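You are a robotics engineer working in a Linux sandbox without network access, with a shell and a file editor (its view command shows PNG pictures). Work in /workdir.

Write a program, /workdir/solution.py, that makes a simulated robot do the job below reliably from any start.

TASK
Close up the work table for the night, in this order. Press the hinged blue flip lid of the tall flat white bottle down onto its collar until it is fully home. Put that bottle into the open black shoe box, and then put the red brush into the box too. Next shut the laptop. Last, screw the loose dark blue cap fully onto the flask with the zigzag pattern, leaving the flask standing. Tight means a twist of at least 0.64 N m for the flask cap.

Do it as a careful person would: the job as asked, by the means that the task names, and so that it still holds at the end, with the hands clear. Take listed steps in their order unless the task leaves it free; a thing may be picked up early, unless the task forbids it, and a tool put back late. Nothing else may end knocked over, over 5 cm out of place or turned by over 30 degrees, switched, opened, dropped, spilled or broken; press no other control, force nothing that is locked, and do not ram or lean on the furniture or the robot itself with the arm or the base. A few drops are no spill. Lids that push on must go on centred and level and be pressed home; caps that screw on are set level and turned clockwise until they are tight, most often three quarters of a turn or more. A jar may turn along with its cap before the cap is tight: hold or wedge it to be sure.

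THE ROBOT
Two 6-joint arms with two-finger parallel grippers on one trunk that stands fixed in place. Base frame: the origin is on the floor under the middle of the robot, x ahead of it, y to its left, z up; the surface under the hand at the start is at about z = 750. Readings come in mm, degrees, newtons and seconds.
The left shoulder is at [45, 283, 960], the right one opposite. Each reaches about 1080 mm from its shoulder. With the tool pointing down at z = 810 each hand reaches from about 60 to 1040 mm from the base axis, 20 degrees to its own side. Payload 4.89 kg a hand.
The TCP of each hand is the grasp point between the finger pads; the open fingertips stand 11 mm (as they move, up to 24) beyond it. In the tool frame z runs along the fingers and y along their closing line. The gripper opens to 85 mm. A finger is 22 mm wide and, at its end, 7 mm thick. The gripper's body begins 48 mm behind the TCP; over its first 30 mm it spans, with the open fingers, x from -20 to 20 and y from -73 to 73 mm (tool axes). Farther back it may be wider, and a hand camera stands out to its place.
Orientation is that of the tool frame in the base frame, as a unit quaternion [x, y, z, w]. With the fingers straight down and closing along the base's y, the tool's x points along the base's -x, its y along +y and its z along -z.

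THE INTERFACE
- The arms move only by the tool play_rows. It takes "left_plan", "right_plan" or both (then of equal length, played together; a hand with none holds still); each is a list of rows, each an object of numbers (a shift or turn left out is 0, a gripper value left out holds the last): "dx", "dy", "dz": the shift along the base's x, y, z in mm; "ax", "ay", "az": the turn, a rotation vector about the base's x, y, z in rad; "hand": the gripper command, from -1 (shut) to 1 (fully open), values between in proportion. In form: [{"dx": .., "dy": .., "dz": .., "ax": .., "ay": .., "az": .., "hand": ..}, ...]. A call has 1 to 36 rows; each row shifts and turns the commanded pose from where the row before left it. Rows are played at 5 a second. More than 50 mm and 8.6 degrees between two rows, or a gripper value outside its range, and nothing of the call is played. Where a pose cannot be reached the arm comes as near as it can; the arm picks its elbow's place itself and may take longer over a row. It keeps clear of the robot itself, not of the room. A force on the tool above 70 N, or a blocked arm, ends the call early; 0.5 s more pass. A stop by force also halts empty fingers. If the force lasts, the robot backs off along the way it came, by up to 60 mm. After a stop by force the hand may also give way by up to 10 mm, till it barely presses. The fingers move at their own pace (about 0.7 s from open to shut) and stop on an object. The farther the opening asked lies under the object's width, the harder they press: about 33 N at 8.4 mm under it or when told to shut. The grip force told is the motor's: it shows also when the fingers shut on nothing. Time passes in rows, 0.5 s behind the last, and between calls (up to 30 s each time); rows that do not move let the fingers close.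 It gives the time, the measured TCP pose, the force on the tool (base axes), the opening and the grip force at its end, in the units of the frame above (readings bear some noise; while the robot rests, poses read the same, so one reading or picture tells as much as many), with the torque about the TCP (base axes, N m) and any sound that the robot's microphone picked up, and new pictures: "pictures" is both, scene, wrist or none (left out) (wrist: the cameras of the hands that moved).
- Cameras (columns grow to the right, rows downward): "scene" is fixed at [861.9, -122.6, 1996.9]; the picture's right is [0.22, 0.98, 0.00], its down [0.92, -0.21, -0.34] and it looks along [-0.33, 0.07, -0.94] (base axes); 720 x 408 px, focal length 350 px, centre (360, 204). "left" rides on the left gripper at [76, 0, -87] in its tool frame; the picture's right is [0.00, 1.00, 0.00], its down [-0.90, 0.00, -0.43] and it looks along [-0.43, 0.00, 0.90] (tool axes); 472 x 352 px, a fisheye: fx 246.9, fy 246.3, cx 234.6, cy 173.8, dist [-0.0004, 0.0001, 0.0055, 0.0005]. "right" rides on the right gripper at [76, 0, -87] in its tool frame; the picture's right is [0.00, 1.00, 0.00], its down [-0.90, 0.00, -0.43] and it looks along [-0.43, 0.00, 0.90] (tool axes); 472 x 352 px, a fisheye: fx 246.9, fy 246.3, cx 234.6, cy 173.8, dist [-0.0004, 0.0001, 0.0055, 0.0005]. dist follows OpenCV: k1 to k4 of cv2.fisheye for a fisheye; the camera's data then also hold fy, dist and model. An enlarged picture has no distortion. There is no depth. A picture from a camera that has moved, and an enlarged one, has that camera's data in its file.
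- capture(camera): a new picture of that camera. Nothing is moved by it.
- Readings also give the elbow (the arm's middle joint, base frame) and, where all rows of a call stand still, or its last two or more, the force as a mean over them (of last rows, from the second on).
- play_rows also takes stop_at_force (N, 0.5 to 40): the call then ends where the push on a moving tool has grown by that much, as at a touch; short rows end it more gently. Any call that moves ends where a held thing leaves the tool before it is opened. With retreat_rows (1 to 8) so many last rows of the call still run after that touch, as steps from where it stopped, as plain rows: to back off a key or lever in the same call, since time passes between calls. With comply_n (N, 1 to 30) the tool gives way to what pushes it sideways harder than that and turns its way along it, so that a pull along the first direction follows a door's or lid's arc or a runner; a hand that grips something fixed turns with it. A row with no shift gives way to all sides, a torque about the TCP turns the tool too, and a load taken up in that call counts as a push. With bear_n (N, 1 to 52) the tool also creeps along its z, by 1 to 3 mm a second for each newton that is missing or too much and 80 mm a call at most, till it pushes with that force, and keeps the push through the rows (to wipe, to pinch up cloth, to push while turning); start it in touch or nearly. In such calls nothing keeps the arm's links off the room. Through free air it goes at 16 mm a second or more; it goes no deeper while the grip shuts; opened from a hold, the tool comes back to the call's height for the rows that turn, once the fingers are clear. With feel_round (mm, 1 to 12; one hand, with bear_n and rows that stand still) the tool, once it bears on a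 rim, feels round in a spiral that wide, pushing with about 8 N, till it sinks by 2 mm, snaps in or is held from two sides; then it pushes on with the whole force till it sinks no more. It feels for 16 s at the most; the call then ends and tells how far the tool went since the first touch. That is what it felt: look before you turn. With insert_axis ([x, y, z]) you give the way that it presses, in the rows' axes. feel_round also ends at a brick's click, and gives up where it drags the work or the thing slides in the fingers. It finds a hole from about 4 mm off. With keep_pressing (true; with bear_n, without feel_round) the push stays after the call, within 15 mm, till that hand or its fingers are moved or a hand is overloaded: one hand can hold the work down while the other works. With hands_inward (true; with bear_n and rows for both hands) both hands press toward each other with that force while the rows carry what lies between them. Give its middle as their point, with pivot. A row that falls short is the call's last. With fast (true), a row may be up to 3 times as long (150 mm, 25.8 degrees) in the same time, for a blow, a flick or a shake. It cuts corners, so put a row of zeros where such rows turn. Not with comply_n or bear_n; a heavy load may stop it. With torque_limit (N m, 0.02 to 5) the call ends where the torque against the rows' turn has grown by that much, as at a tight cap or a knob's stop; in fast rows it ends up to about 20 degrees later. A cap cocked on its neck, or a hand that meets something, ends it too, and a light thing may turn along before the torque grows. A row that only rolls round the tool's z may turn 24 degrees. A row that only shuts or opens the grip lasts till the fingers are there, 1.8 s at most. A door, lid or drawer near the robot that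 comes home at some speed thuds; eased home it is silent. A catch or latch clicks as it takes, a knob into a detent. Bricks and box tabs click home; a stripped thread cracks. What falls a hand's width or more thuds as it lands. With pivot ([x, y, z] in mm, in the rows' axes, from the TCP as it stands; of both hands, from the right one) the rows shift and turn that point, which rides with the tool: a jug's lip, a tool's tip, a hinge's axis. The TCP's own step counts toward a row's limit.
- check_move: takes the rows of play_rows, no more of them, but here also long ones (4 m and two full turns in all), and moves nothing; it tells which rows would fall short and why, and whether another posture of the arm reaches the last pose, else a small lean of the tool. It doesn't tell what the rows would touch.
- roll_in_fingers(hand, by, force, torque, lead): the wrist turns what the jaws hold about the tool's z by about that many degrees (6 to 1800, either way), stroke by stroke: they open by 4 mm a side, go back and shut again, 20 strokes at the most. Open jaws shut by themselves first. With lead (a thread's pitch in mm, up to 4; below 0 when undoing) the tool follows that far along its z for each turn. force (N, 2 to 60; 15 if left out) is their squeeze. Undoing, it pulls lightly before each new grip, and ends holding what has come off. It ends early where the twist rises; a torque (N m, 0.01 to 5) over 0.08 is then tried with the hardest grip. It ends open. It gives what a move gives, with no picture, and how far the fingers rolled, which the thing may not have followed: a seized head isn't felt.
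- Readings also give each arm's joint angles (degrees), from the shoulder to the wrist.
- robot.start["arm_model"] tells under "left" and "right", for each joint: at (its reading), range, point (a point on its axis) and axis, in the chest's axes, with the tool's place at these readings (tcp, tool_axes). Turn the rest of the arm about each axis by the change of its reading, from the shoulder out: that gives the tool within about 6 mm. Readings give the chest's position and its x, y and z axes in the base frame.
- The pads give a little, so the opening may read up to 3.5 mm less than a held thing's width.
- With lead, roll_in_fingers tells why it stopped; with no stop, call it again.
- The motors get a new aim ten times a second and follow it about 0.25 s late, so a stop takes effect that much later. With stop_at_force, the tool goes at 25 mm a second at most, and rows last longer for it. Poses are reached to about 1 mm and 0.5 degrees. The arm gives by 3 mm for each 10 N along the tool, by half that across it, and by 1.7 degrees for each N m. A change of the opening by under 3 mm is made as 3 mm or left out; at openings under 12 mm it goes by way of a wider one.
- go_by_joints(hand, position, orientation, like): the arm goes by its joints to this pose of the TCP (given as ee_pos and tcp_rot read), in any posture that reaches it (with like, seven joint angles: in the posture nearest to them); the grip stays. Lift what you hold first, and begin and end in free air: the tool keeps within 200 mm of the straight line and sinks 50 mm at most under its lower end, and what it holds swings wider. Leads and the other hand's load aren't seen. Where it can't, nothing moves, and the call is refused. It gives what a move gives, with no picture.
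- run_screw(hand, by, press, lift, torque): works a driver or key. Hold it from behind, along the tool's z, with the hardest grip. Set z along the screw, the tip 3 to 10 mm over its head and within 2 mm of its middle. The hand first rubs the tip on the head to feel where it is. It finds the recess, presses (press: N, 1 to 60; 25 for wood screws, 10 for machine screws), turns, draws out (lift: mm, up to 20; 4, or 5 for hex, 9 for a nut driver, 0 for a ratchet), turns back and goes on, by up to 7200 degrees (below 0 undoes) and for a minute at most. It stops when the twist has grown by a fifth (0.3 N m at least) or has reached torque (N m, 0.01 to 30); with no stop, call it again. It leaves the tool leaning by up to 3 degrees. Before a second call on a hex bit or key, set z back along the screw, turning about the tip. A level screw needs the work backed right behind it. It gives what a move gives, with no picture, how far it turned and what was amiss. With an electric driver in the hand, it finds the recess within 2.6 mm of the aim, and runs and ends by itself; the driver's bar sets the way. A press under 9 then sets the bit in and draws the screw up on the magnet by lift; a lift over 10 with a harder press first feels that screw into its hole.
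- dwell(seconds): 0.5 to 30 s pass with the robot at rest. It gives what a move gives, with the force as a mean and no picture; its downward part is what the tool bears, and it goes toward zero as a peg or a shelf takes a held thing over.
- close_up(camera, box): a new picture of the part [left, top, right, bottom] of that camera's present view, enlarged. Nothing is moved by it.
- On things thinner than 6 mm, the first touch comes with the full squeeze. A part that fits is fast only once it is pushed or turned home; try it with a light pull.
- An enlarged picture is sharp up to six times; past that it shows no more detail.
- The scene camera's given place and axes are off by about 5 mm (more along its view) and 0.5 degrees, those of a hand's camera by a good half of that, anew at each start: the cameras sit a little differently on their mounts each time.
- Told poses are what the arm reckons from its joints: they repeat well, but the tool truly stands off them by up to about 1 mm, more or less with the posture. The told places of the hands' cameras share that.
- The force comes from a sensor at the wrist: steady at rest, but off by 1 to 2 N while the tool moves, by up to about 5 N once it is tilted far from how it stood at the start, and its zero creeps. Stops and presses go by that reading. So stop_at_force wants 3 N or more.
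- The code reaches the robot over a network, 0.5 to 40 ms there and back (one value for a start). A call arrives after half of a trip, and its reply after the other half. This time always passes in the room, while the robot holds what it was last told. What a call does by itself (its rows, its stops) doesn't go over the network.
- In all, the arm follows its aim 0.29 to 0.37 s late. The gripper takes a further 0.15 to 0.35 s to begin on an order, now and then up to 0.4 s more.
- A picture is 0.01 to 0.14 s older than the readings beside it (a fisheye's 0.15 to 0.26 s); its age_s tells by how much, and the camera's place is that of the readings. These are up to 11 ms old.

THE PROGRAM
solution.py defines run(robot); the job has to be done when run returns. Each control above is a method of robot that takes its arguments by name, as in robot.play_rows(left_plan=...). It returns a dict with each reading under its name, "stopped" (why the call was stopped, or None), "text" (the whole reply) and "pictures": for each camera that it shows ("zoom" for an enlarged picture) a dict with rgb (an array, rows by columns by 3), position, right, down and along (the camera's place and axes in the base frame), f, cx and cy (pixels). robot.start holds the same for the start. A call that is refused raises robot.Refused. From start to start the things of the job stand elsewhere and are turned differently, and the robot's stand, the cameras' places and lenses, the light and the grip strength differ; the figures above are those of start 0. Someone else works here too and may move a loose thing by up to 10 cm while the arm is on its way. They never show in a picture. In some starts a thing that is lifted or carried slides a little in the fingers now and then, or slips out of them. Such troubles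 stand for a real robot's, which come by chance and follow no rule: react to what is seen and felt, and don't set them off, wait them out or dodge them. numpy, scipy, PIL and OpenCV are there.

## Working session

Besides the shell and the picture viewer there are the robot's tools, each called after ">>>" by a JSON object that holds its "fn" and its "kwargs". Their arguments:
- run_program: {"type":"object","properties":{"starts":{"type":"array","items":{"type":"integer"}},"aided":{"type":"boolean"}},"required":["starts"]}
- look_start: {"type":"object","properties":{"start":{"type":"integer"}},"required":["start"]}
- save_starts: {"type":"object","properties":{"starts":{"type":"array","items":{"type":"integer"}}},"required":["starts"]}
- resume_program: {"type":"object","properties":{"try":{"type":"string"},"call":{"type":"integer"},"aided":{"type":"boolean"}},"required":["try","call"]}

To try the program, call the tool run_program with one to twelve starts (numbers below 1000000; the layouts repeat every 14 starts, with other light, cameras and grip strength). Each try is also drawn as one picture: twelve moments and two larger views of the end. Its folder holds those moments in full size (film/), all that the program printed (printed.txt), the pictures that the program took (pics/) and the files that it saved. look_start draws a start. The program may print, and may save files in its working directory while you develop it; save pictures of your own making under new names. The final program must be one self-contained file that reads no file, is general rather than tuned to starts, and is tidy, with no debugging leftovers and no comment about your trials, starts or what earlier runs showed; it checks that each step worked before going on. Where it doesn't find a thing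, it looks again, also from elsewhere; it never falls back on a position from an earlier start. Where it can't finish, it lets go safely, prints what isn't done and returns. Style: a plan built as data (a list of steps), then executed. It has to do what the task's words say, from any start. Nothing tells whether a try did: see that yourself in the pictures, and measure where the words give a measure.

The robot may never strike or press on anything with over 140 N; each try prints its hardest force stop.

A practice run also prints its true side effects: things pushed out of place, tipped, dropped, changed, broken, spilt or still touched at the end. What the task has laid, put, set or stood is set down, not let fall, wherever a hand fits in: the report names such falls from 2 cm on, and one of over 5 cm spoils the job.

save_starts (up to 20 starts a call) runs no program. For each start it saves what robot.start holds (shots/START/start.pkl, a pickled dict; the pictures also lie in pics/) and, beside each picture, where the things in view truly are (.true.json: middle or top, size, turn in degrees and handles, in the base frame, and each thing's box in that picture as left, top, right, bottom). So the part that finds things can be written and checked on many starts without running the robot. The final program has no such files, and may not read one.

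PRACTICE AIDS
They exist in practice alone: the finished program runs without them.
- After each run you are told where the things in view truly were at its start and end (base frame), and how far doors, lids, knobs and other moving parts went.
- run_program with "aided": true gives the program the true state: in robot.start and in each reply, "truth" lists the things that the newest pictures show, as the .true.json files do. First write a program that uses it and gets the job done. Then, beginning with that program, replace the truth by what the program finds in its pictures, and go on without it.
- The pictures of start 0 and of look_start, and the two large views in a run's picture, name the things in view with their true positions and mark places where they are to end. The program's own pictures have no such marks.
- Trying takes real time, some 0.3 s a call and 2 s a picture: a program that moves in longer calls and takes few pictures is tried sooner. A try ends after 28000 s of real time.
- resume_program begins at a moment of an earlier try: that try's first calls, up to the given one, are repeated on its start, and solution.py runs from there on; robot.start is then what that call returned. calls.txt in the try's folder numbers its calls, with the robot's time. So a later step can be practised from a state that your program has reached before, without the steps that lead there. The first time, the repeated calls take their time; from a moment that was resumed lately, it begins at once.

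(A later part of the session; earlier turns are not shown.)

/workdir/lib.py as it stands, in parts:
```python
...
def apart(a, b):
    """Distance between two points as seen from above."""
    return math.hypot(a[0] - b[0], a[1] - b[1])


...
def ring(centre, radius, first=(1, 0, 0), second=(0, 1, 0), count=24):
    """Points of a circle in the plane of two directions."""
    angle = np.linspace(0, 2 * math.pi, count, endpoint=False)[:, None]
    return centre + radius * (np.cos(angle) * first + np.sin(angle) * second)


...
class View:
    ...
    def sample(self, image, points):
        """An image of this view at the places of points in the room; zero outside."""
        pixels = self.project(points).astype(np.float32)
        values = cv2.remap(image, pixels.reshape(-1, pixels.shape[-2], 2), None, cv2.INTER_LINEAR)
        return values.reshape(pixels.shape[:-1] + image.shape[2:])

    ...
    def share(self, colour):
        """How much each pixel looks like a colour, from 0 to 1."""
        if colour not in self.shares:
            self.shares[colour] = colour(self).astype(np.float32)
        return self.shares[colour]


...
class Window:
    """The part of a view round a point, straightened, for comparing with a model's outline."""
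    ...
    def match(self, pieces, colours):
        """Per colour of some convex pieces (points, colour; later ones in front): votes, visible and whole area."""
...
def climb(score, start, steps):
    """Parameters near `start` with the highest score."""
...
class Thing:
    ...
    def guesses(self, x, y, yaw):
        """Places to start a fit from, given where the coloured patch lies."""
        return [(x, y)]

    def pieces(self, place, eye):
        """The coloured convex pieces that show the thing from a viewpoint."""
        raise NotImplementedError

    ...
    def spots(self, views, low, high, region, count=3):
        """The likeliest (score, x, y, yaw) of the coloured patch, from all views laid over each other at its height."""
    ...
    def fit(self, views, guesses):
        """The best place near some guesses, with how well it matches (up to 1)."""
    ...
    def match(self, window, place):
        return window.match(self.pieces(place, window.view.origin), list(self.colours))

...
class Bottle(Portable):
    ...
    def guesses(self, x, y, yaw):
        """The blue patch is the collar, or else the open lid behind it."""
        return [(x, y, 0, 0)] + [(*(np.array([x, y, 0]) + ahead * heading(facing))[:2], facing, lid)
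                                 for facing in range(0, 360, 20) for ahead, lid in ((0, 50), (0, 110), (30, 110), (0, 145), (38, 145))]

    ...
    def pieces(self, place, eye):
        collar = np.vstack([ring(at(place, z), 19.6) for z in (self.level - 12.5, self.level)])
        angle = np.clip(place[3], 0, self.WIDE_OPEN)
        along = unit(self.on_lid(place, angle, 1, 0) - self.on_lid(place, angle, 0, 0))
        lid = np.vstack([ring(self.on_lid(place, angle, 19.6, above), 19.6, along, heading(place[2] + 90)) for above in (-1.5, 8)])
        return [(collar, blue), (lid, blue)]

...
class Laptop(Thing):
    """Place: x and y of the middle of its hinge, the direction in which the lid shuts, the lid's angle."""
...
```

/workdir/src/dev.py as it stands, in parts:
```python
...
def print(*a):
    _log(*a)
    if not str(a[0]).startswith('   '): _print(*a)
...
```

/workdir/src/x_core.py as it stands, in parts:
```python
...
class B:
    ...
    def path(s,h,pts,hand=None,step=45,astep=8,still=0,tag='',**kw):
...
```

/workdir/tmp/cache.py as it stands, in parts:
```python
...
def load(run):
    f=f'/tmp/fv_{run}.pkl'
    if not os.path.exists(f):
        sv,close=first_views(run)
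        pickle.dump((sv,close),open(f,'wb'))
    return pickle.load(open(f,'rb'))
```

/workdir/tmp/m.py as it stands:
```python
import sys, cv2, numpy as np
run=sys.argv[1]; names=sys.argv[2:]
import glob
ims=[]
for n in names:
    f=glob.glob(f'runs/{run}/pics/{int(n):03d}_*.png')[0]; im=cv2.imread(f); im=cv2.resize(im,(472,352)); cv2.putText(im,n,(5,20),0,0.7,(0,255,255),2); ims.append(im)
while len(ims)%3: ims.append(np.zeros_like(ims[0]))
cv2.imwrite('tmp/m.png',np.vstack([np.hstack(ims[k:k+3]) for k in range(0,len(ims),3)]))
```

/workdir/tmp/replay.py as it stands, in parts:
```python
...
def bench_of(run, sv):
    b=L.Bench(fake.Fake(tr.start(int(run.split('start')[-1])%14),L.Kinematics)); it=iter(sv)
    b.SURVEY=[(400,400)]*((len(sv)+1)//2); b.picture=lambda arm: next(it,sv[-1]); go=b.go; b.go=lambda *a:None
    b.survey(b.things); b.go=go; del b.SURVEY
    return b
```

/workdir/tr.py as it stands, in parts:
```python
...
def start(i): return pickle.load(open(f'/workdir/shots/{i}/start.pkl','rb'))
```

View /workdir/runs/061_start158/film.png

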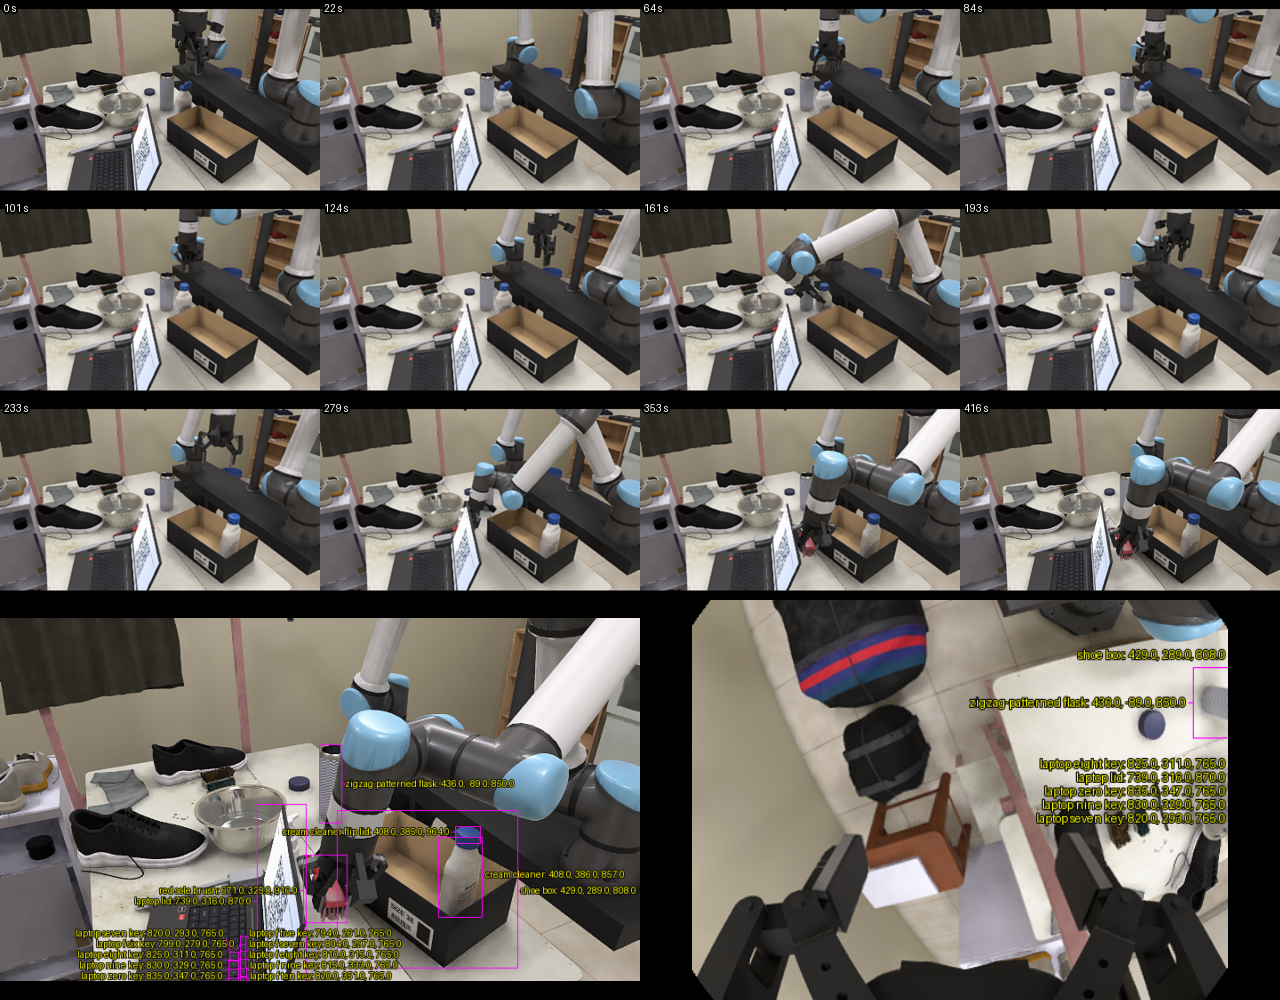

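```bash
cd /workdir; tail -50 runs/061_start158/calls.txt | cut -c1-200 | head -40; ls runs/061_start158/pics | grep png | tail -12; cat src/b_robot.py
```

```text
132 234.0 s capture
133 237.0 s play_rows
134 238.1 s dwell
135 238.1 s capture
136 242.4 s play_rows
137 243.5 s dwell
138 243.5 s capture
139 247.8 s play_rows
140 248.9 s dwell
141 248.9 s capture
142 264.0 s play_rows
143 268.2 s play_rows
144 269.2 s dwell
145 269.2 s capture
146 271.3 s play_rows
147 272.4 s dwell
148 272.4 s capture
149 274.5 s play_rows
150 275.5 s dwell
151 275.5 s capture
152 277.6 s play_rows
153 278.7 s dwell
154 278.7 s capture
155 280.9 s play_rows
156 282.1 s play_rows
157 284.2 s play_rows
158 290.3 s play_rows
159 296.2 s play_rows
160 302.1 s play_rows
161 308.2 s play_rows
162 314.2 s play_rows
163 319.8 s play_rows
164 325.6 s play_rows
165 330.8 s play_rows
166 336.5 s play_rows
167 341.8 s play_rows
168 347.6 s play_rows
169 352.9 s play_rows
170 358.2 s play_rows
171 363.5 s play_rows
144_left.png
148_left.png
151_left.png
154_left.png
158_left.png
161_left.png
164_left.png
168_left.png
173_left.png
176_left.png
179_left.png
183_left.png


# --------------------------------------------------------------------------- room for the arms

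def fingertip(opening):
    """How far the fingertips stand beyond the TCP."""
    return float(np.interp(opening, [0, 38, 66, 85], [23.4, 22.0, 17.0, 10.5]))


@functools.lru_cache(maxsize=64)
def gripper_balls(opening):
    """The hand as balls (x, y, z, radius) in its tool frame."""
    pad, tip = opening / 2, fingertip(opening)
    half = [(x, pad + 5, tip - z, 7) for x in (-5, 5) for z in (7, 18, 30)]
    half += [(0, pad + 10, tip - 45, 16), (0, pad + 22, tip - 51, 14), (0, pad / 2 + 10, -52, 19),
             (0, pad / 2 + 40, -62, 14), (0, pad / 4 + 50, -84, 14), (0, 22, -80, 24), (-41, 7, -100, 16),
             (-41, 7, -115, 16), (84, 3, -104, 18)]
    middle = [(0, 0, -70, 22), (6, 0, -63, 15), (0, 0, -125, 39), (0, 0, -150, 39), (0, 0, -175, 39), (0, 0, -205, 42), (55, 0, -119, 10)]
    return np.array(half + [(x, -y, z, r) for x, y, z, r in half] + middle, float)


def arm_balls(links):
    """The arm's links as balls in the base frame."""
    shoulder, elbow, first, second, third = links
    across, down = unit(second - first), unit(third - second)
    pieces = [(shoulder, elbow + 135 * across, 62, 8), (elbow + 135 * across, elbow, 62, 3), (elbow, first, 46, 10),
              (first - 25 * across, second, 52, 4), (second - 20 * down, third + 20 * down, 50, 4)]
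    return np.vstack([np.column_stack([np.linspace(a, b, count), np.full(count, radius)]) for a, b, radius, count in pieces])


def gap_to_itself(balls, pose):
    """The room that an arm's balls (links, then hand) leave to the robot's own rules against folding up."""
    upper_arm, forearm, wrist, hand = np.split(balls, [8, 21, 29])
    flange = cdist([backed(pose, 160)[0]], np.linspace(forearm[3, :3], forearm[-1, :3], 30)).min()
    return min(3 * (flange - 126), gap_between(hand, forearm), gap_between(np.vstack([wrist, hand]), upper_arm) - 24)


def composed(frame, pose):
    """A pose given in a frame, in the base frame."""
    return frame[0] + frame[1] @ pose[0], frame[1] @ pose[1]


def inverse(pose):
    return -pose[1].T @ pose[0], pose[1].T


def raised(pose, height):
    return pose[0] + height * UP, pose[1]


def backed(pose, distance):
    """The pose drawn back along the fingers."""
    return pose[0] - distance * pose[1][:, 2], pose[1]


def alike(pose, other):
    return np.linalg.norm(pose[0] - other[0]) < 22 and np.trace(pose[1].T @ other[1]) > 2.95


def placed(balls, pose):
    """Balls given in a frame, in the base frame."""
    return np.column_stack([balls[:, :3] @ pose[1].T + pose[0], balls[:, 3]])


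def gap_to_posts(balls, posts):
    """Least gap between balls and upright posts (x, y, top, radius); a post as wide as a bowl narrows toward its foot."""
    balls = balls[balls[:, 2] - balls[:, 3] < posts[:, 2].max(initial=0) + FAR]
    if len(balls):
        low, high = (balls[:, :3] - balls[:, 3:]).min(axis=0) - FAR, (balls[:, :2] + balls[:, 3:]).max(axis=0) + FAR
        posts = posts[(posts[:, :3] + posts[:, 3:] > low).all(axis=1) & (posts[:, :2] - posts[:, 3:] < high).all(axis=1)]
    if not len(balls) or not len(posts):
        return FAR
    above = balls[:, 2, None] - posts[:, 2]
    radii = posts[:, 3] + 0.4 * (posts[:, 3] > 100) * np.minimum(above + balls[:, 3, None], 0)
    beside = np.maximum(cdist(balls[:, :2], posts[:, :2]) - radii, 0)
    return min(FAR, float((np.hypot(beside, np.maximum(above, 0)) - balls[:, 3, None]).min()))


def gap_between(balls, others):
    return float((cdist(balls[:, :3], others[:, :3]) - balls[:, 3, None] - others[:, 3]).min())


class Failed(Exception):
    """An attempt at a step did not work."""


class Arm:
    """One arm: its readings, what it could do, and its moves."""

    def __init__(self, rig, name):
        self.rig, self.name = rig, name
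        self.model = Kinematics(rig.state["arm_model"][name], np.array(rig.state["chest position"]))
        self.outward = math.copysign(1, self.model.base[1])
        self.camera = self.pose[1].T @ (rig.state["pictures"][name]["position"] - self.pose[0])
        self.parking = at(self.model.base + 370 * heading(48 * self.outward), TABLE + 440), pointing(20 * self.outward)
        self.parked = self.balls(self.parking, WIDEST)
        self.held, self.grasp, self.load = None, None, np.zeros((0, 4))
        self.shunned = []  # poses that the hand was kept from

    def read(self, what):
        return self.rig.state[f"{self.name}_{what}"]

    @property
    def other(self):
        return next(arm for arm in self.rig.arms if arm is not self)

    @property
    def pose(self):
        return np.array(self.read("ee_pos")), Rotation.from_quat(self.read("tcp_rot")).as_matrix()

    @property
    def opening(self):
        return self.read("grip_width")

    def holds(self, thing, grasp=None):
        """Note what is in the fingers; with a grasp it is carried along."""
        self.held, self.grasp, self.load = thing, grasp, np.zeros((0, 4))
        if grasp is not None:
            self.load = placed(np.vstack([thing.balls(), thing.balls() - [0, 0, 0.7 * thing.slide, 0]]), inverse(grasp))

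    def bearing(self, point):
        return azimuth(point - self.model.base)

    def balls(self, pose, opening):
        """Arm and hand at a pose that is within reach."""
        return np.vstack([arm_balls(self.model.links(self.model.solve(*pose))), placed(gripper_balls(opening), pose)])

    def body(self):
        joints = np.array(self.read("joint angles"))[self.model.real]
        hand = np.vstack([gripper_balls(self.opening), self.load])
        return np.vstack([arm_balls(self.model.links(joints)), placed(hand, self.pose)])

    def resting(self):
        """The arm's balls while the other arm works."""
        return self.parked if self.held is None else self.body()

    def reaches(self, poses, slack=4.0):
        """Whether the joints can follow these neighbouring poses with some degrees to spare."""
        last = None
        for pose in poses:
            joints = self.model.solve(*pose)
            if self.model.slack(joints) < slack or (last is not None and np.abs(joints - last).max() > 60):
                return False
            last = joints
        return True

    def room(self, poses, obstacles, opening, load=None, other=None):
        """Least gaps along the poses: to known things, furniture and the other arm's balls; to the clutter."""
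        if not self.reaches(poses):
            return np.full(2, -math.inf)
        least = np.full(2, FAR)
        if other is not None:
            other = other + np.outer(other[:, 3] > 60, [0, 0, 0, 36])  # the robot keeps farther from its upper arms
        for pose in poses:
            balls = self.balls(pose, opening)
            if gap_to_itself(balls, pose) < 2:
                return np.full(2, -math.inf)
            bulky = balls[balls[:, 3] > 17]
            floor = np.where(bulky[:, 0] < STAND_FRONT + bulky[:, 3], STAND_TOP, TABLE)
            balls = balls if load is None else np.vstack([balls, placed(load, pose)])
            least = np.minimum(least, [gap_to_posts(balls, posts) for posts in obstacles])
            least[0] = min(least[0], (bulky[:, 2] - bulky[:, 3] - floor).min(), FAR if other is None else gap_between(balls, other))
        return least

    def route(self, start, goal, height, tuck=0):
        """Poses up to a height, round the arm's base (nearer to it by `tuck`) and down to the goal, turning the way the wrist allows."""
        def polar(pose):
            yaw = azimuth(pose[1][:, 1]) - 90
            lean = math.degrees(math.atan2(pose[1][:, 2] @ heading(yaw), -pose[1][2, 2]))
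            roll = self.model.solve(at(pose[0], TABLE + 200), pointing(yaw))
            bearing = self.bearing(pose[0])
            turned = wrap(yaw - bearing) if roll is None else self.outward * roll[5] + wrap(yaw - bearing - self.outward * roll[5])
            return np.array([apart(pose[0], self.model.base), bearing, max(pose[0][2], height), turned, lean])

        def pose_of(radius, bearing, z, turned, lean):
            return at(self.model.base + radius * heading(bearing), z), pointing(bearing + turned, lean)

        rows = np.linspace(polar(start), polar(goal), 13)
        rows[:, 0] -= tuck * np.sin(np.linspace(0, math.pi, len(rows)))
        corners = [start, *(pose_of(*row) for row in rows), goal]
        return thinned([pose for a, b in zip(corners, corners[1:]) for pose in between(a, b, 10, 2)], start)

    def find_route(self, start, goal, obstacles, other):
        """A direct route, or else one by way of a pose high in front of the arm; None if there is neither."""
        poses = self.direct_route(start, goal, obstacles, other)
        if poses:
            return poses
        inward = -20 * self.outward
        halfway = at(self.model.base + 430 * heading(inward), TABLE + 450), pointing(inward)
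        there = self.direct_route(start, halfway, obstacles, other)
        onward = there and self.direct_route(halfway, goal, obstacles, other)
        return onward and there + onward

    def direct_route(self, start, goal, obstacles, other):
        """The lowest route that keeps the margin, or as much of it as its ends do; else the roomiest that is safe, or None."""
        first, last = (self.room([pose], obstacles, self.opening, self.load, other) for pose in (start, goal))
        if last[0] < 0:
            return None
        wanted = np.minimum(MARGIN, (np.minimum(first, last) if first[0] > -math.inf else last) - 3)
        tight = []
        for tuck, height in itertools.product((0, 120, 200, -120), np.arange(min(start[0][2], goal[0][2]), TABLE + 560, 25)):
            poses = self.route(start, goal, height, tuck)
            room = self.room(poses, obstacles, self.opening, self.load, other)
            if (room >= wanted).all():
                return poses
            if (room >= np.minimum(wanted - 5, 8)).all() and (room >= np.minimum(wanted, 0)).all():
                tight.append(((room - wanted).min(), poses))
        return max(tight, key=lambda each: each[0], default=(0, None))[1]

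    def rows(self, poses, step, angle=8.0):
        rows, last = [], self.pose
        for corner in poses:
            for pose in between(last, corner, step, angle):
                spin = Rotation.from_matrix(pose[1] @ last[1].T).as_rotvec()
                rows.append(dict(zip(("dx", "dy", "dz", "ax", "ay", "az"), map(float, [*(pose[0] - last[0]), *spin]))))
                last = pose
        return rows

    def play(self, rows, **options):
        """Play rows in as many calls as they need; True if all were played."""
        for first in range(0, len(rows), 36):
            if self.rig.call("play_rows", **{f"{self.name}_plan": rows[first:first + 36]}, **options)["stopped"]:
                return False
        return True

    def follow(self, poses, step=45.0, **options):
        """Go through the poses on straight lines; True if nothing kept the hand from the last."""
        return self.play(self.rows(poses, step), **options) and np.linalg.norm(self.pose[0] - poses[-1][0]) < 8

    def touch(self, pose, step, force):
        """Feel toward a pose; True if the hand met something. A load that slides stops it too, but not twice at one spot."""
        last = None
        for _ in range(4):
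            self.follow([pose], step, stop_at_force=force)
            if "force" not in (self.rig.state["stopped"] or ""):
                return False
            if last is not None and np.linalg.norm(self.pose[0] - last) < 3:
                break
            last = self.pose[0]
        return True

    def shift(self, by, step=45.0, **options):
        position, rot = self.pose
        return self.follow([(position + by, rot)], step, **options)

    def settle(self, pose, tolerance=0.6):
        """Take out what a move or a load has left between the hand and a pose."""
        for _ in range(3):
            if np.linalg.norm(self.pose[0] - pose[0]) < tolerance:
                return
            self.follow([pose])

    def open(self, width):
        if abs(self.opening - width) > 2:
            self.play([{"hand": 2 * width / WIDEST - 1}])

    def squeeze(self):
        """Shut the jaws; returns their opening."""
        self.play([{"hand": -1.0}])
        return self.opening

    def twist(self):
        """The torque about the upright at rest."""
        self.play([{"dx": 0.0}] * 3)
        return self.read("moment")[2]


def thinned(poses, start):
    """As few of a path's close poses as keep its rows short enough and its corners."""
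    kept, last = [], start
    for pose, ahead in zip(poses, poses[1:]):
        came, goes = pose[0] - last[0], ahead[0] - pose[0]
        corner = np.linalg.norm(came) > 3 and np.linalg.norm(goes) > 1 and unit(came) @ unit(goes) < 0.8
        if corner or len(between(last, ahead, 44, 8)) > 1:
            kept.append(pose)
            last = pose
    return kept + poses[-1:]


class Rig:
    """The robot, with its newest readings."""

    def __init__(self, robot):
        self.robot, self.state = robot, dict(robot.start)
        self.arms = [Arm(self, "left"), Arm(self, "right")]

    def call(self, name, **arguments):
        reply = getattr(self.robot, name)(**arguments)
        self.state.update(reply)
        return reply
```

```bash
cd /workdir; ls runs/061_start158 runs/061_start158/film; cat > solution.py <<'EOF'
def run(robot):
    print(robot.start["text"])
EOF
```

```text
runs/061_start158:
calls.txt
film
film.png
pics
printed.txt
solution.py

runs/061_start158/film:
00_0s.png
01_22s.png
02_64s.png
03_84s.png
04_101s.png
05_124s.png
06_161s.png
07_193s.png
08_233s.png
09_279s.png
10_353s.png
11_416s.png
```

>>> {"fn": "resume_program", "kwargs": {"try": "061_start158", "call": 157}}

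```text
start 158: the program ran to its end; ended at 284 s after 0 calls; force stops 0; side effects: red brush is still touched; picture: runs/062_start158/film.png
truly, at the start (base frame, mm): cream cleaner flip lid middle [431.0, 109.0, 974.0], turned to 110.0 degrees (shut 0.0, open 150.0); cream cleaner middle [431.0, 79.0, 853.0], turned -1.0 degrees; shoe box middle [429.0, 289.0, 808.0], turned 103.0 degrees; red sole brush middle [676.0, 59.0, 770.0], turned 78.0 degrees; laptop lid middle [728.0, 318.0, 866.0], turned to 111.0 degrees (shut 0.0, open 111.0); zigzag-patterned flask middle [436.0, -89.0, 850.0], turned -26.0 degrees; foam cleaner pump middle [646.0, 127.0, 908.0], slid to -0.0 (shut 0.0, open 13.0); pump collar middle [650.0, 129.0, 823.0], turned -60.0 degrees; foam cleaner bottle middle [650.0, 129.0, 812.0], turned -60.0 degrees
truly, at the end (base frame, mm): cream cleaner flip lid middle [408.0, 385.0, 964.0], turned to -0.0 degrees (shut 0.0, open 150.0); cream cleaner middle [408.0, 386.0, 857.0], turned 15.0 degrees; shoe box middle [429.0, 289.0, 808.0], turned 103.0 degrees; red sole brush middle [654.0, 63.0, 895.0], turned 79.0 degrees; laptop lid middle [728.0, 318.0, 866.0], turned to 111.0 degrees (shut 0.0, open 111.0); zigzag-patterned flask middle [436.0, -89.0, 850.0], turned -26.0 degrees; foam cleaner pump middle [646.0, 127.0, 908.0], slid to -0.0 (shut 0.0, open 13.0); pump collar middle [650.0, 129.0, 823.0], turned -60.0 degrees; foam cleaner bottle middle [650.0, 129.0, 812.0], turned -60.0 degrees; steel bowl middle [687.0, -94.0, 798.0], turned 90.0 degrees; long-handled scouring brush middle [832.0, 88.0, 767.0], turned 83.0 degrees; laptop esc key middle [769.0, 170.0, 765.0], slid to -0.0 (shut 0.0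, open 2.0); laptop grave key middle [784.0, 165.0, 765.0], slid to -0.0 (shut 0.0, open 2.0); laptop f one key middle [774.0, 188.0, 765.0], slid to -0.0 (shut 0.0, open 2.0); laptop one key middle [789.0, 184.0, 765.0], slid to -0.0 (shut 0.0, open 2.0); laptop f two key middle [779.0, 206.0, 765.0], slid to -0.0 (shut 0.0, open 2.0)
truly, parts that move: cream cleaner flip lid turns from 0 (shut) to 150 (open) degrees: 110 at the start, -0 to 110 on the way, -0 at the end; laptop lid turns from 0 (shut) to 111 (open) degrees: 111 at the start, 111 to 111 on the way, 111 at the end; foam cleaner pump slides from 0 (shut) to 13 (open) mm: -0 at the start, -0 to -0 on the way, -0 at the end; tongue of the black right trainer turns from 0 (shut) to 50 (open) degrees: -0 at the start, -0 to -0 on the way, -0 at the end; tongue of the black left trainer turns from 0 (shut) to 50 (open) degrees: -0 at the start, -0 to -0 on the way, -0 at the end; laptop esc key slides from 0 (shut) to 2 (open) mm: -0 at the start, -0 to -0 on the way, -0 at the end; laptop f one key slides from 0 (shut) to 2 (open) mm: -0 at the start, -0 to -0 on the way, -0 at the end; laptop grave key slides from 0 (shut) to 2 (open) mm: -0 at the start, -0 to -0 on the way, -0 at the end
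time: 284.2
left_ee_pos: [573.7, 79.2, 911.1]
left_tcp_rot: [0.09, 0.99, -0.009, 0.112]
left_force: [1.0, 0.8, -1.2]
left_moment: [-0.13, 0.14, -0.07]
left_grip_width: 36.7
left_gripper_force: 37.7
left_joint angles: [22.1, 19.3, 0.0, 107.7, 139.7, 92.7, 11.5]
left_elbow: [188.0, 361.1, 1361.0]
right_ee_pos: [308.0, -694.6, 1190.1]
right_tcp_rot: [0.175, 0.985, 0.0, -0.003]
right_force: [-0.4, 0.4, -0.2]
right_moment: [-0.06, -0.06, 0.02]
right_grip_width: 85.1
right_gripper_force: 0.1
right_joint angles: [-69.0, -19.2, 0.0, 98.8, 79.5, 90.3, -48.8]
right_elbow: [16.0, -286.9, 1361.0]
left joints allow a turn about the tool's z of: [180.0, -160.0]
chest position: [0.1, 0.2, 960.0]
chest axes: [[1.0, 0.0, 0.0], [0.0, 1.0, 0.0], [0.0, 0.0, 1.0]]
```

>>> {"fn": "resume_program", "kwargs": {"try": "061_start158", "call": 158}}

```text
start 158: the program ran to its end; ended at 290 s after 0 calls; force stops 1, the hardest at 109 N; side effects: red brush is still touched; laptop lid is still touched; picture: runs/063_start158/film.png
truly, at the start (base frame, mm): cream cleaner flip lid middle [431.0, 109.0, 974.0], turned to 110.0 degrees (shut 0.0, open 150.0); cream cleaner middle [431.0, 79.0, 853.0], turned -1.0 degrees; shoe box middle [429.0, 289.0, 808.0], turned 103.0 degrees; red sole brush middle [676.0, 59.0, 770.0], turned 78.0 degrees; laptop lid middle [728.0, 318.0, 866.0], turned to 111.0 degrees (shut 0.0, open 111.0); zigzag-patterned flask middle [436.0, -89.0, 850.0], turned -26.0 degrees; foam cleaner pump middle [646.0, 127.0, 908.0], slid to -0.0 (shut 0.0, open 13.0); pump collar middle [650.0, 129.0, 823.0], turned -60.0 degrees; foam cleaner bottle middle [650.0, 129.0, 812.0], turned -60.0 degrees
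truly, at the end (base frame, mm): cream cleaner flip lid middle [408.0, 385.0, 964.0], turned to -0.0 degrees (shut 0.0, open 150.0); cream cleaner middle [408.0, 386.0, 857.0], turned 15.0 degrees; shoe box middle [429.0, 289.0, 808.0], turned 103.0 degrees; red sole brush middle [653.0, 315.0, 926.0], turned -10.0 degrees; laptop lid middle [726.0, 318.0, 865.0], turned to 111.8 degrees (shut 0.0, open 111.0); zigzag-patterned flask middle [436.0, -89.0, 850.0], turned -26.0 degrees; laptop f ten key middle [819.0, 351.0, 765.0], slid to -0.0 (shut 0.0, open 2.0); laptop f nine key middle [814.0, 333.0, 765.0], slid to -0.0 (shut 0.0, open 2.0); laptop f eight key middle [809.0, 315.0, 765.0], slid to -0.0 (shut 0.0, open 2.0); laptop f seven key middle [804.0, 297.0, 765.0], slid to -0.0 (shut 0.0, open 2.0); laptop zero key middle [834.0, 347.0, 765.0], slid to -0.0 (shut 0.0, open 2.0); laptop nine key middle [829.0, 329.0, 765.0], slid to -0.0 (shut 0.0, open 2.0); laptop f six key middle [799.0, 279.0, 765.0], slid to -0.0 (shut 0.0, open 2.0); laptop eight key middle [824.0, 311.0, 765.0], slid to -0.0 (shut 0.0, open 2.0); laptop seven key middle [819.0, 293.0, 765.0], slid to -0.0 (shut 0.0, open 2.0); laptop f five key middle [794.0, 261.0, 765.0], slid to -0.0 (shut 0.0, open 2.0)
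truly, parts that move: cream cleaner flip lid turns from 0 (shut) to 150 (open) degrees: 110 at the start, -0 to 110 on the way, -0 at the end; laptop lid turns from 0 (shut) to 111 (open) degrees: 111 at the start, 111 to 111.8 on the way, 111.8 at the end; foam cleaner pump slides from 0 (shut) to 13 (open) mm: -0 at the start, -0 to -0 on the way, -0 at the end; laptop esc key slides from 0 (shut) to 2 (open) mm: -0 at the start, -0 to -0 on the way, -0 at the end; laptop grave key slides from 0 (shut) to 2 (open) mm: -0 at the start, -0 to -0 on the way, -0 at the end; laptop f one key slides from 0 (shut) to 2 (open) mm: -0 at the start, -0 to -0 on the way, -0 at the end; laptop one key slides from 0 (shut) to 2 (open) mm: -0 at the start, -0 to -0 on the way, -0 at the end; laptop f two key slides from 0 (shut) to 2 (open) mm: -0 at the start, -0 to -0 on the way, -0 at the end
time: 290.3
left_ee_pos: [665.6, 394.6, 944.6]
left_tcp_rot: [0.762, 0.637, -0.036, 0.109]
left_force: [-2.5, 0.4, 4.6]
left_moment: [-0.07, -0.26, -0.06]
left_grip_width: 36.7
left_gripper_force: 37.6
left_joint angles: [-15.8, 17.3, 0.0, 101.3, 120.0, 76.9, -115.8]
left_elbow: [184.0, 448.1, 1366.0]
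right_ee_pos: [307.9, -694.7, 1190.1]
right_tcp_rot: [0.175, 0.985, 0.0, -0.003]
right_force: [-0.5, 0.5, 0.1]
right_moment: [-0.09, -0.07, 0.03]
right_grip_width: 85.1
right_gripper_force: 0.1
right_joint angles: [-68.9, -19.2, 0.0, 98.8, 79.5, 90.3, -48.8]
right_elbow: [16.0, -286.9, 1361.0]
left joints allow a turn about the tool's z of: [60.0, -290.0]
chest position: [-0.1, 0.1, 960.0]
chest axes: [[1.0, 0.0, 0.0002], [0.0, 1.0, 0.0002], [-0.0002, -0.0002, 1.0]]
stops so far: 1, the hardest at 109 N
stopped in row 25 (left hand): the force on the tool passed its limit at 109 N (the readings are from after the stop); the commanded pose is now the measured one
```

```bash
cd /workdir; cat > tmp/b4.py <<'EOF'
import sys,time; sys.path.insert(0,'/workdir/tmp')
from cache import *
run='061_start158'
sv,close=load(run); b=bench_of(run,sv)
for t in b.things: print(t.name,t.place,round(t.quality,2))
lp=L.Laptop()
for score,*spot in lp.spots(sv,*L.WORK_AREA,b.on_table_or_box):
    print(score,spot,lp.fit(sv,lp.guesses(*spot)))
print([v.n for v in sv])
EOF
OMP_NUM_THREADS=1 timeout 300 python3 tmp/b4.py; python3 tmp/m.py 061_start158 4 7 10 13 16 20
```

```text
box [433.5 288.6 102.3] 0.94
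bottle [433.7  80.3 280.1 109.8] 0.71
brush [678.2  60.9 170.1   0. ] 0.66
laptop [763.4 304.4 -16.9  -4.6] 0.86
flask [431.8 -87.5] 0.89
cap [ 447.4 -298.4] 0.88
0.7765174 [np.float64(870.0), np.float64(272.0), 72] (array([763.4, 304.4, -16.9,  -4.6]), np.float64(0.8617023680116342))
0.46540037 [np.float64(990.0), np.float64(-120.0), 12] (array([1068.6, -208.3,  112.6,  -65.6]), np.float64(0.15056714619591796))
0.39870676 [np.float64(670.0), np.float64(-504.0), 120] (array([ 693.2, -647.2,   59.7, -115.5]), np.float64(0.42765499483748504))
[5, 8, 12, 15, 19, 24, 28, 31, 35, 38]Traceback (most recent call last):
  File "/workdir/tmp/m.py", line 6, in <module>
    f=glob.glob(f'runs/{run}/pics/{int(n):03d}_*.png')[0]; im=cv2.imread(f); im=cv2.resize(im,(472,352)); cv2.putText(im,n,(5,20),0,0.7,(0,255,255),2); ims.append(im)
      ~~~~~~~~~~~~~~~~~~~~~~~~~~~~~~~~~~~~~~~~~~~~~~~~^^^
IndexError: list index out of range
```

```bash
cd /workdir; cat > tmp/b4.py <<'EOF'
import sys,time; sys.path.insert(0,'/workdir/tmp')
from cache import *
def setup(lp,views,guesses):
    middle = np.mean([lp.middle(g) for g in guesses], axis=0)
    facing = [v for v in views if v.sample(v.seen, L.ring(middle, lp.extent / 3)).mean() > 0.3]
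    nearest = sorted(facing or views, key=lambda v: L.apart(v.origin, middle) + 0.3 * v.origin[2])
    windows = [L.Window(v, middle, lp.extent) for v in nearest[:8]]
    def score(place):
        votes, visible, _ = sum(lp.match(w, place) for w in windows).T
        return (votes - visible * [c in (L.pale, L.not_black) for c in lp.colours]) @ list(lp.colours.values())
    return windows,score
if __name__=='__main__':
  for run in sys.argv[1:]:
    sv,close=load(run); lp=L.Laptop()
    reg=lambda p:(p[...,0]>700)&(p[...,0]<1000)&(p[...,1]>0)
    s,*spot=lp.spots(sv,*L.WORK_AREA,reg)[0]; gs=lp.guesses(*spot); w,score=setup(lp,sv,gs)
    print(run)
    for g in gs:
        p=L.climb(score,g,lp.steps); print('  ',np.array(g),round(score(g)),p,round(score(p)))
    if run.endswith('158'):
        p=[763.4,304.4,-16.9,111]; ims=[]
        for x in w:
            im=np.uint8(np.clip(x.view.sample(x.view.rgb,x.points)*180,0,255))[...,::-1].copy()
            for points,c in lp.pieces(np.array(p),x.view.origin):
                local=(points-x.view.origin)@x.axes.T; px=local[:,:2]/np.maximum(local[:,2:],10)*x.scale+(x.size-1)/2
                cv2.polylines(im,[cv2.convexHull(px.round().astype(np.int32))],True,(0,0,255) if c is L.dark else (0,255,0),1)
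            d=cv2.cvtColor(np.uint8(x.view.sample(x.view.share(L.dark)*x.view.seen,x.points)*255),cv2.COLOR_GRAY2BGR)
            ims.append(np.vstack([im,d]))
        cv2.imwrite('tmp/o.png',np.hstack(ims))
EOF
OMP_NUM_THREADS=1 timeout 300 python3 tmp/b4.py 061_start158 057_start144 056_start130 061_start155
```

```text
061_start158
   [767.3 305.4 -18.  110. ] 27607 [762.6 300.7 -15.3 109.2] 28359
   [767.3 305.4 -18.   55. ] 21506 [764.6 303.7 -17.5 111.1] 28541
   [767.3 305.4 -18.    0. ] 28371 [763.4 304.4 -16.9  -4.6] 28641
   [972.7 238.6 162.  110. ] 24206 [960.5 245.7 162.3 106.6] 25761
   [972.7 238.6 162.   55. ] 25954 [965.4 242.2 162.8  54.7] 26795
   [972.7 238.6 162.    0. ] 27958 [966.5 242.9 162.9  -7.9] 28640
057_start144
   [759.3 305.4 -18.  110. ] 28669 [765.1 301.3 -15.8 111.6] 31036
   [759.3 305.4 -18.   55. ] 22270 [765.7 298.9 -15.8 112. ] 30980
   [759.3 305.4 -18.    0. ] 29035 [763.3 300.6 -16.1  -9.6] 29530
   [964.7 238.6 162.  110. ] 26510 [959.2 242.1 162.9 103.3] 26952
   [964.7 238.6 162.   55. ] 27486 [966.6 242.6 164.5  59.1] 28139
   [964.7 238.6 162.    0. ] 29223 [967.4 241.9 164.1 -11. ] 29596
056_start130
   [767.3 305.4 -18.  110. ] 28283 [769.5 301.4 -15.8 111.1] 29689
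   [767.3 305.4 -18.   55. ] 21642 [770.7 302.1 -15.9 112.2] 29970
   [767.3 305.4 -18.    0. ] 28607 [766.6 304.4 -17.   -7.1] 28753
   [972.7 238.6 162.  110. ] 25220 [963.8 243.9 162.  110.2] 26094
   [972.7 238.6 162.   55. ] 26690 [970.1 241.2 162.6  59.1] 27184
   [972.7 238.6 162.    0. ] 28593 [972.2 242.  163.1  -4.5] 28798
061_start155
   [767.3 257.4 -18.  110. ] 28942 [770.1 252.  -15.7 112. ] 30695
   [767.3 257.4 -18.   55. ] 21061 [770.9 252.2 -15.6 112.3] 30715
   [767.3 257.4 -18.    0. ] 29030 [768.6 254.1 -16.3  -8.5] 29345
   [972.7 190.6 162.  110. ] 25623 [972.7 197.8 164.8  77.7] 27239
   [972.7 190.6 162.   55. ] 27091 [972.6 196.  164.2  57.4] 27857
   [972.7 190.6 162.    0. ] 29145 [973.1 194.2 164.  -15.7] 29491
```

View /workdir/tmp/o.png

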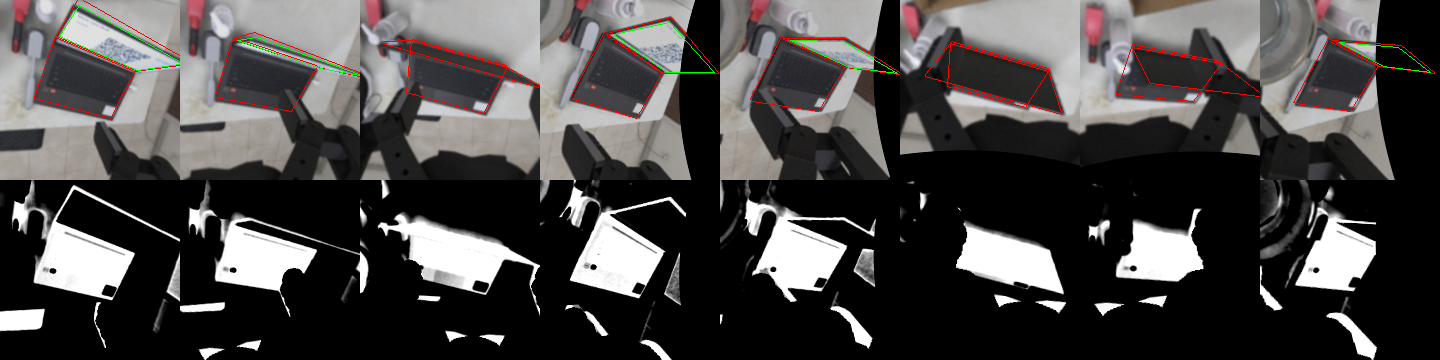

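```bash
cd /workdir; grep -rhoi "stopped[^|]*" runs/*/dev.txt | sed 's/[0-9.-]\+/N/g' | cut -c1-130 | sort | uniq -c | sort -rn | head -20; grep -n "stopped" src/*.py | grep -v "^src/e[0-9]"; cat src/dev.py | head -80
```

```text
    156 stopped in row N (left hand): the force on the tool changed by as much as was asked; the commanded pose now li 
    131 stopped in row N (left hand): the force on the tool changed by as much as was asked; the commanded pose now l 
     83 stopped in row N (right hand): the torque grew by the amount asked; the commanded pose is now the measured on 
     64 stopped in row N (right hand): the force on the tool changed by as much as was asked; the commanded pose now  
     61 stopped in row N (right hand): the force on the tool changed by as much as was asked; the commanded pose now l 
     48 stopped in row N (right hand): the force on the tool changed by as much as was asked; the commanded pose now l ['heard: click']
     42 stopped in row N (left hand): the force on the tool changed by as much as was asked; the commanded pose now li ['heard: click']
     14 stopped on its way
     10 stopped in row N (left hand): the force on the tool changed by as much as was asked; the commanded pose now l ['heard: thud']
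      9 stopped in row N (right hand): the torque grew by the amount asked; the commanded pose is now the measured one 
      8 stopped in row N (right hand): the held thing left the tool; the commanded pose is now the measured one 
      6 stopped on its way: stopped in row N (right hand): the force on the tool passed its limit at N N (the readings are from after the 
      5 stopped in row N (left hand): the held thing left the tool; the commanded pose is now the measured one 
      4 stopped in row N (right hand): the force on the tool passed its limit at N N (the readings are from after th 
      3 stopped in row N (left hand): the held thing left the tool; the commanded pose is now the measured one ['heard: thud']
      2 stopped': None, 'text': 'every row is in reach', 'every row is in reach': '', 'pictures': {}}
      2 stopped in row N (right hand): the held thing left the tool; the commanded pose is now the measured one ['heard: thud']
      2 stopped in row N (right hand): the force on the tool passed its limit at N N (the readings are from after the 
      1 stopped': None, 'text': "left hand would fall short: row N, N, N, N, N (row N: the arm would meet the robot's body; short by N mm 
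      1 stopped': None, 'text': "left hand would fall short: row N, N (row N: the arm would meet the robot's body; short by N mm and N deg
src/b_robot.py:222:            if self.rig.call("play_rows", **{f"{self.name}_plan": rows[first:first + 36]}, **options)["stopped"]:
src/b_robot.py:235:            if "force" not in (self.rig.state["stopped"] or ""):
src/dev.py:35:    if r.get('stopped') or heard: print(f"      [call {_N[0]} t={r.get('time')}] {str(r.get('stopped'))[:110]} {heard or ''}")
src/dev.py:43:    if not ok and not self.rig.state['stopped']: print(f"      [short {_N[0]}] {self.name} by {(self.pose[0] - poses[-1][0]).round(0)} F {self.read('force')} {self.rig.state['text'][:200]!r}")
src/e_bench.py:110:            raise Failed(f"the {arm.name} arm was stopped on its way")
src/f_steps.py:87:                raise Failed(f"the {arm.name} arm was stopped on its way")
src/g_cap.py:100:    """Turn the gripped cap clockwise and count how far; True if nothing stopped the hand."""
src/g_cap.py:121:    return "torque" in (arm.rig.state["stopped"] or "")
src/x_core.py:35:            if s.last['stopped']: break


# ---- dev only
import pickle as _pk, time as _tm
_T = {}; _LOG = []; _N = [0]; _F = open('dev.txt', 'w'); _print = print
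def _log(*a): _print(*a, file=_F, flush=True)
def print(*a):
    _log(*a)
    if not str(a[0]).startswith('   '): _print(*a)
def _truth(name):
    T = _T; P = lambda n: np.array(T[n]['centre'], float)
    try:
        if name == 'bottle': return np.array([*P('cream cleaner')[:2], T['cream cleaner']['yaw'] - 90, T['cream cleaner flip lid']['now']])
        if name == 'fallen bottle': return np.array([*P('cream cleaner')[:2] - 2.5 * unit(P('cream cleaner flip lid') - P('cream cleaner'))[:2], azimuth(P('cream cleaner flip lid') - P('cream cleaner'))])
        if name == 'box': return np.array([*P('shoe box')[:2], T['shoe box']['yaw']])
        if name == 'brush': return np.array([*P('red sole brush')[:2], T['red sole brush']['yaw'] + 90])
        if name == 'laptop': return np.array([*T['laptop lid']['pivot'][:2], azimuth(np.cross(UP, T['laptop lid']['axis'])), T['laptop lid']['now']])
        if name == 'flask': return P('zigzag-patterned flask')[:2]
        if name == 'cap': return P('flask cap')[:2]
    except KeyError: return None
_WATCH = ('cream cleaner', 'shoe box', 'red sole brush', 'zigzag-patterned flask', 'flask cap', 'pump collar', 'steel bowl')
_call = Rig.call
def _logged(self, name, **a):
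    r = _call(self, name, **a); _N[0] += 1
    for t in r.get('truth', []):
        o = _T.get(t['name'])
        if o and t['name'] in _WATCH and t['name'] not in [dict({'fallen bottle': 'cream cleaner'}, box='shoe box', bottle='cream cleaner', brush='red sole brush', cap='flask cap').get(x.held.name) for x in self.arms if x.held] and (np.abs(np.subtract(o['centre'], t['centre'])).max() > 1.5 or abs(o.get('tilt', 0) - t.get('tilt', 0)) > 1 or abs(wrap(o['yaw'] - t['yaw'])) > 2):
            print(f"      [truth {_N[0]}] {t['name']} {o['centre']} -> {t['centre']} yaw {o['yaw']}->{t['yaw']} tilt {t.get('tilt')}")
        _T[t['name']] = t
    for arm in self.arms:
        if arm.held is not None and name == 'play_rows' and arm.name + '_plan' in a:
            t = _T[dict({'fallen bottle': 'cream cleaner'}, box='shoe box', bottle='cream cleaner', brush='red sole brush', cap='flask cap', flask='zigzag-patterned flask')[arm.held.name]] if _T else dict(centre=arm.pose[0])
            print(f"      [hold {_N[0]} t={r['time']}] {arm.held.name} tcp {arm.pose[0].round(0)} w {arm.opening} g {arm.read('gripper_force')} F {arm.read('force')} M {arm.read('moment')} in hand {(arm.pose[1].T @ (t['centre'] - arm.pose[0])).round(0)} tilt {t.get('tilt')}")
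    heard = [x for x in r['text'].split('\n') if x.startswith('heard')]
    if r.get('stopped') or heard: print(f"      [call {_N[0]} t={r.get('time')}] {str(r.get('stopped'))[:110]} {heard or ''}")
    if r.get('pictures'):
        _LOG.append((_N[0], name, a, r['pictures'], {k: v for k, v in self.state.items() if k not in ('pictures', 'truth')}, dict(_T), [(0, x.load) for x in self.arms]))
    return r
Rig.call = _logged
_follow = Arm.follow
def _followed(self, poses, *a, **k):
    ok = _follow(self, poses, *a, **k)
    if not ok and not self.rig.state['stopped']: print(f"      [short {_N[0]}] {self.name} by {(self.pose[0] - poses[-1][0]).round(0)} F {self.read('force')} {self.rig.state['text'][:200]!r}")
    return ok
Arm.follow = _followed
_find = Thing.find
def _found(self, views, *a, **k):
    ok = _find(self, views, *a, **k); t = _truth(self.name); e = ''
    if ok and t is not None:
        e = self.place[:len(t)] - t
        if len(e) > 2: e[2] = wrap(e[2], 180 if self.name == 'box' else 360)
        e = f'err {e.round(1)}'
    print(f"    [find {_N[0]}] {self.name} {len(views)}v {ok} q{self.quality:.2f} {None if self.place is None else self.place.round(0)} {e}")
    return ok
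Thing.find = _found
_still = Thing.still_there
def _stilled(self, view, *a):
    ok = _still(self, view, *a)
    if not ok or self.quality < 0.4: print(f"    [still {_N[0]}] {self.name} {ok} q{self.quality:.2f}")
    return ok
Thing.still_there = _stilled
_best = best
def best(choices, what):
    choices = list(choices); c = max(choices, key=lambda e: e[0], default=(-math.inf,))
    print(f"    [best] {what}: {c[0]:.0f} of {sum(e[0] > -math.inf for e in choices)}/{len(choices)}", [e.name for e in c if isinstance(e, Arm)], [round(math.degrees(math.asin(e[1][2, 0]))) for e in c if isinstance(e, tuple) and np.shape(e[1]) == (3, 3)])
    return _best(choices, what)
_pick = pick
def pick(bench, arm, thing, grasp):
    print(f"    [pick] {thing.name} {arm.name} {grasp[0].round()} z {grasp[1][:, 2].round(2)}")
    _pick(bench, arm, thing, grasp)
_run = run
def run(robot):
    np.set_printoptions(suppress=True, linewidth=200)
    for t in robot.start.get('truth', []): _T[t['name']] = t
    t0 = _tm.process_time()
    try: _run(robot)
    finally:
        _log('cpu', round(_tm.process_time() - t0)); _pk.dump(_LOG, open('log.pkl', 'wb'))
```

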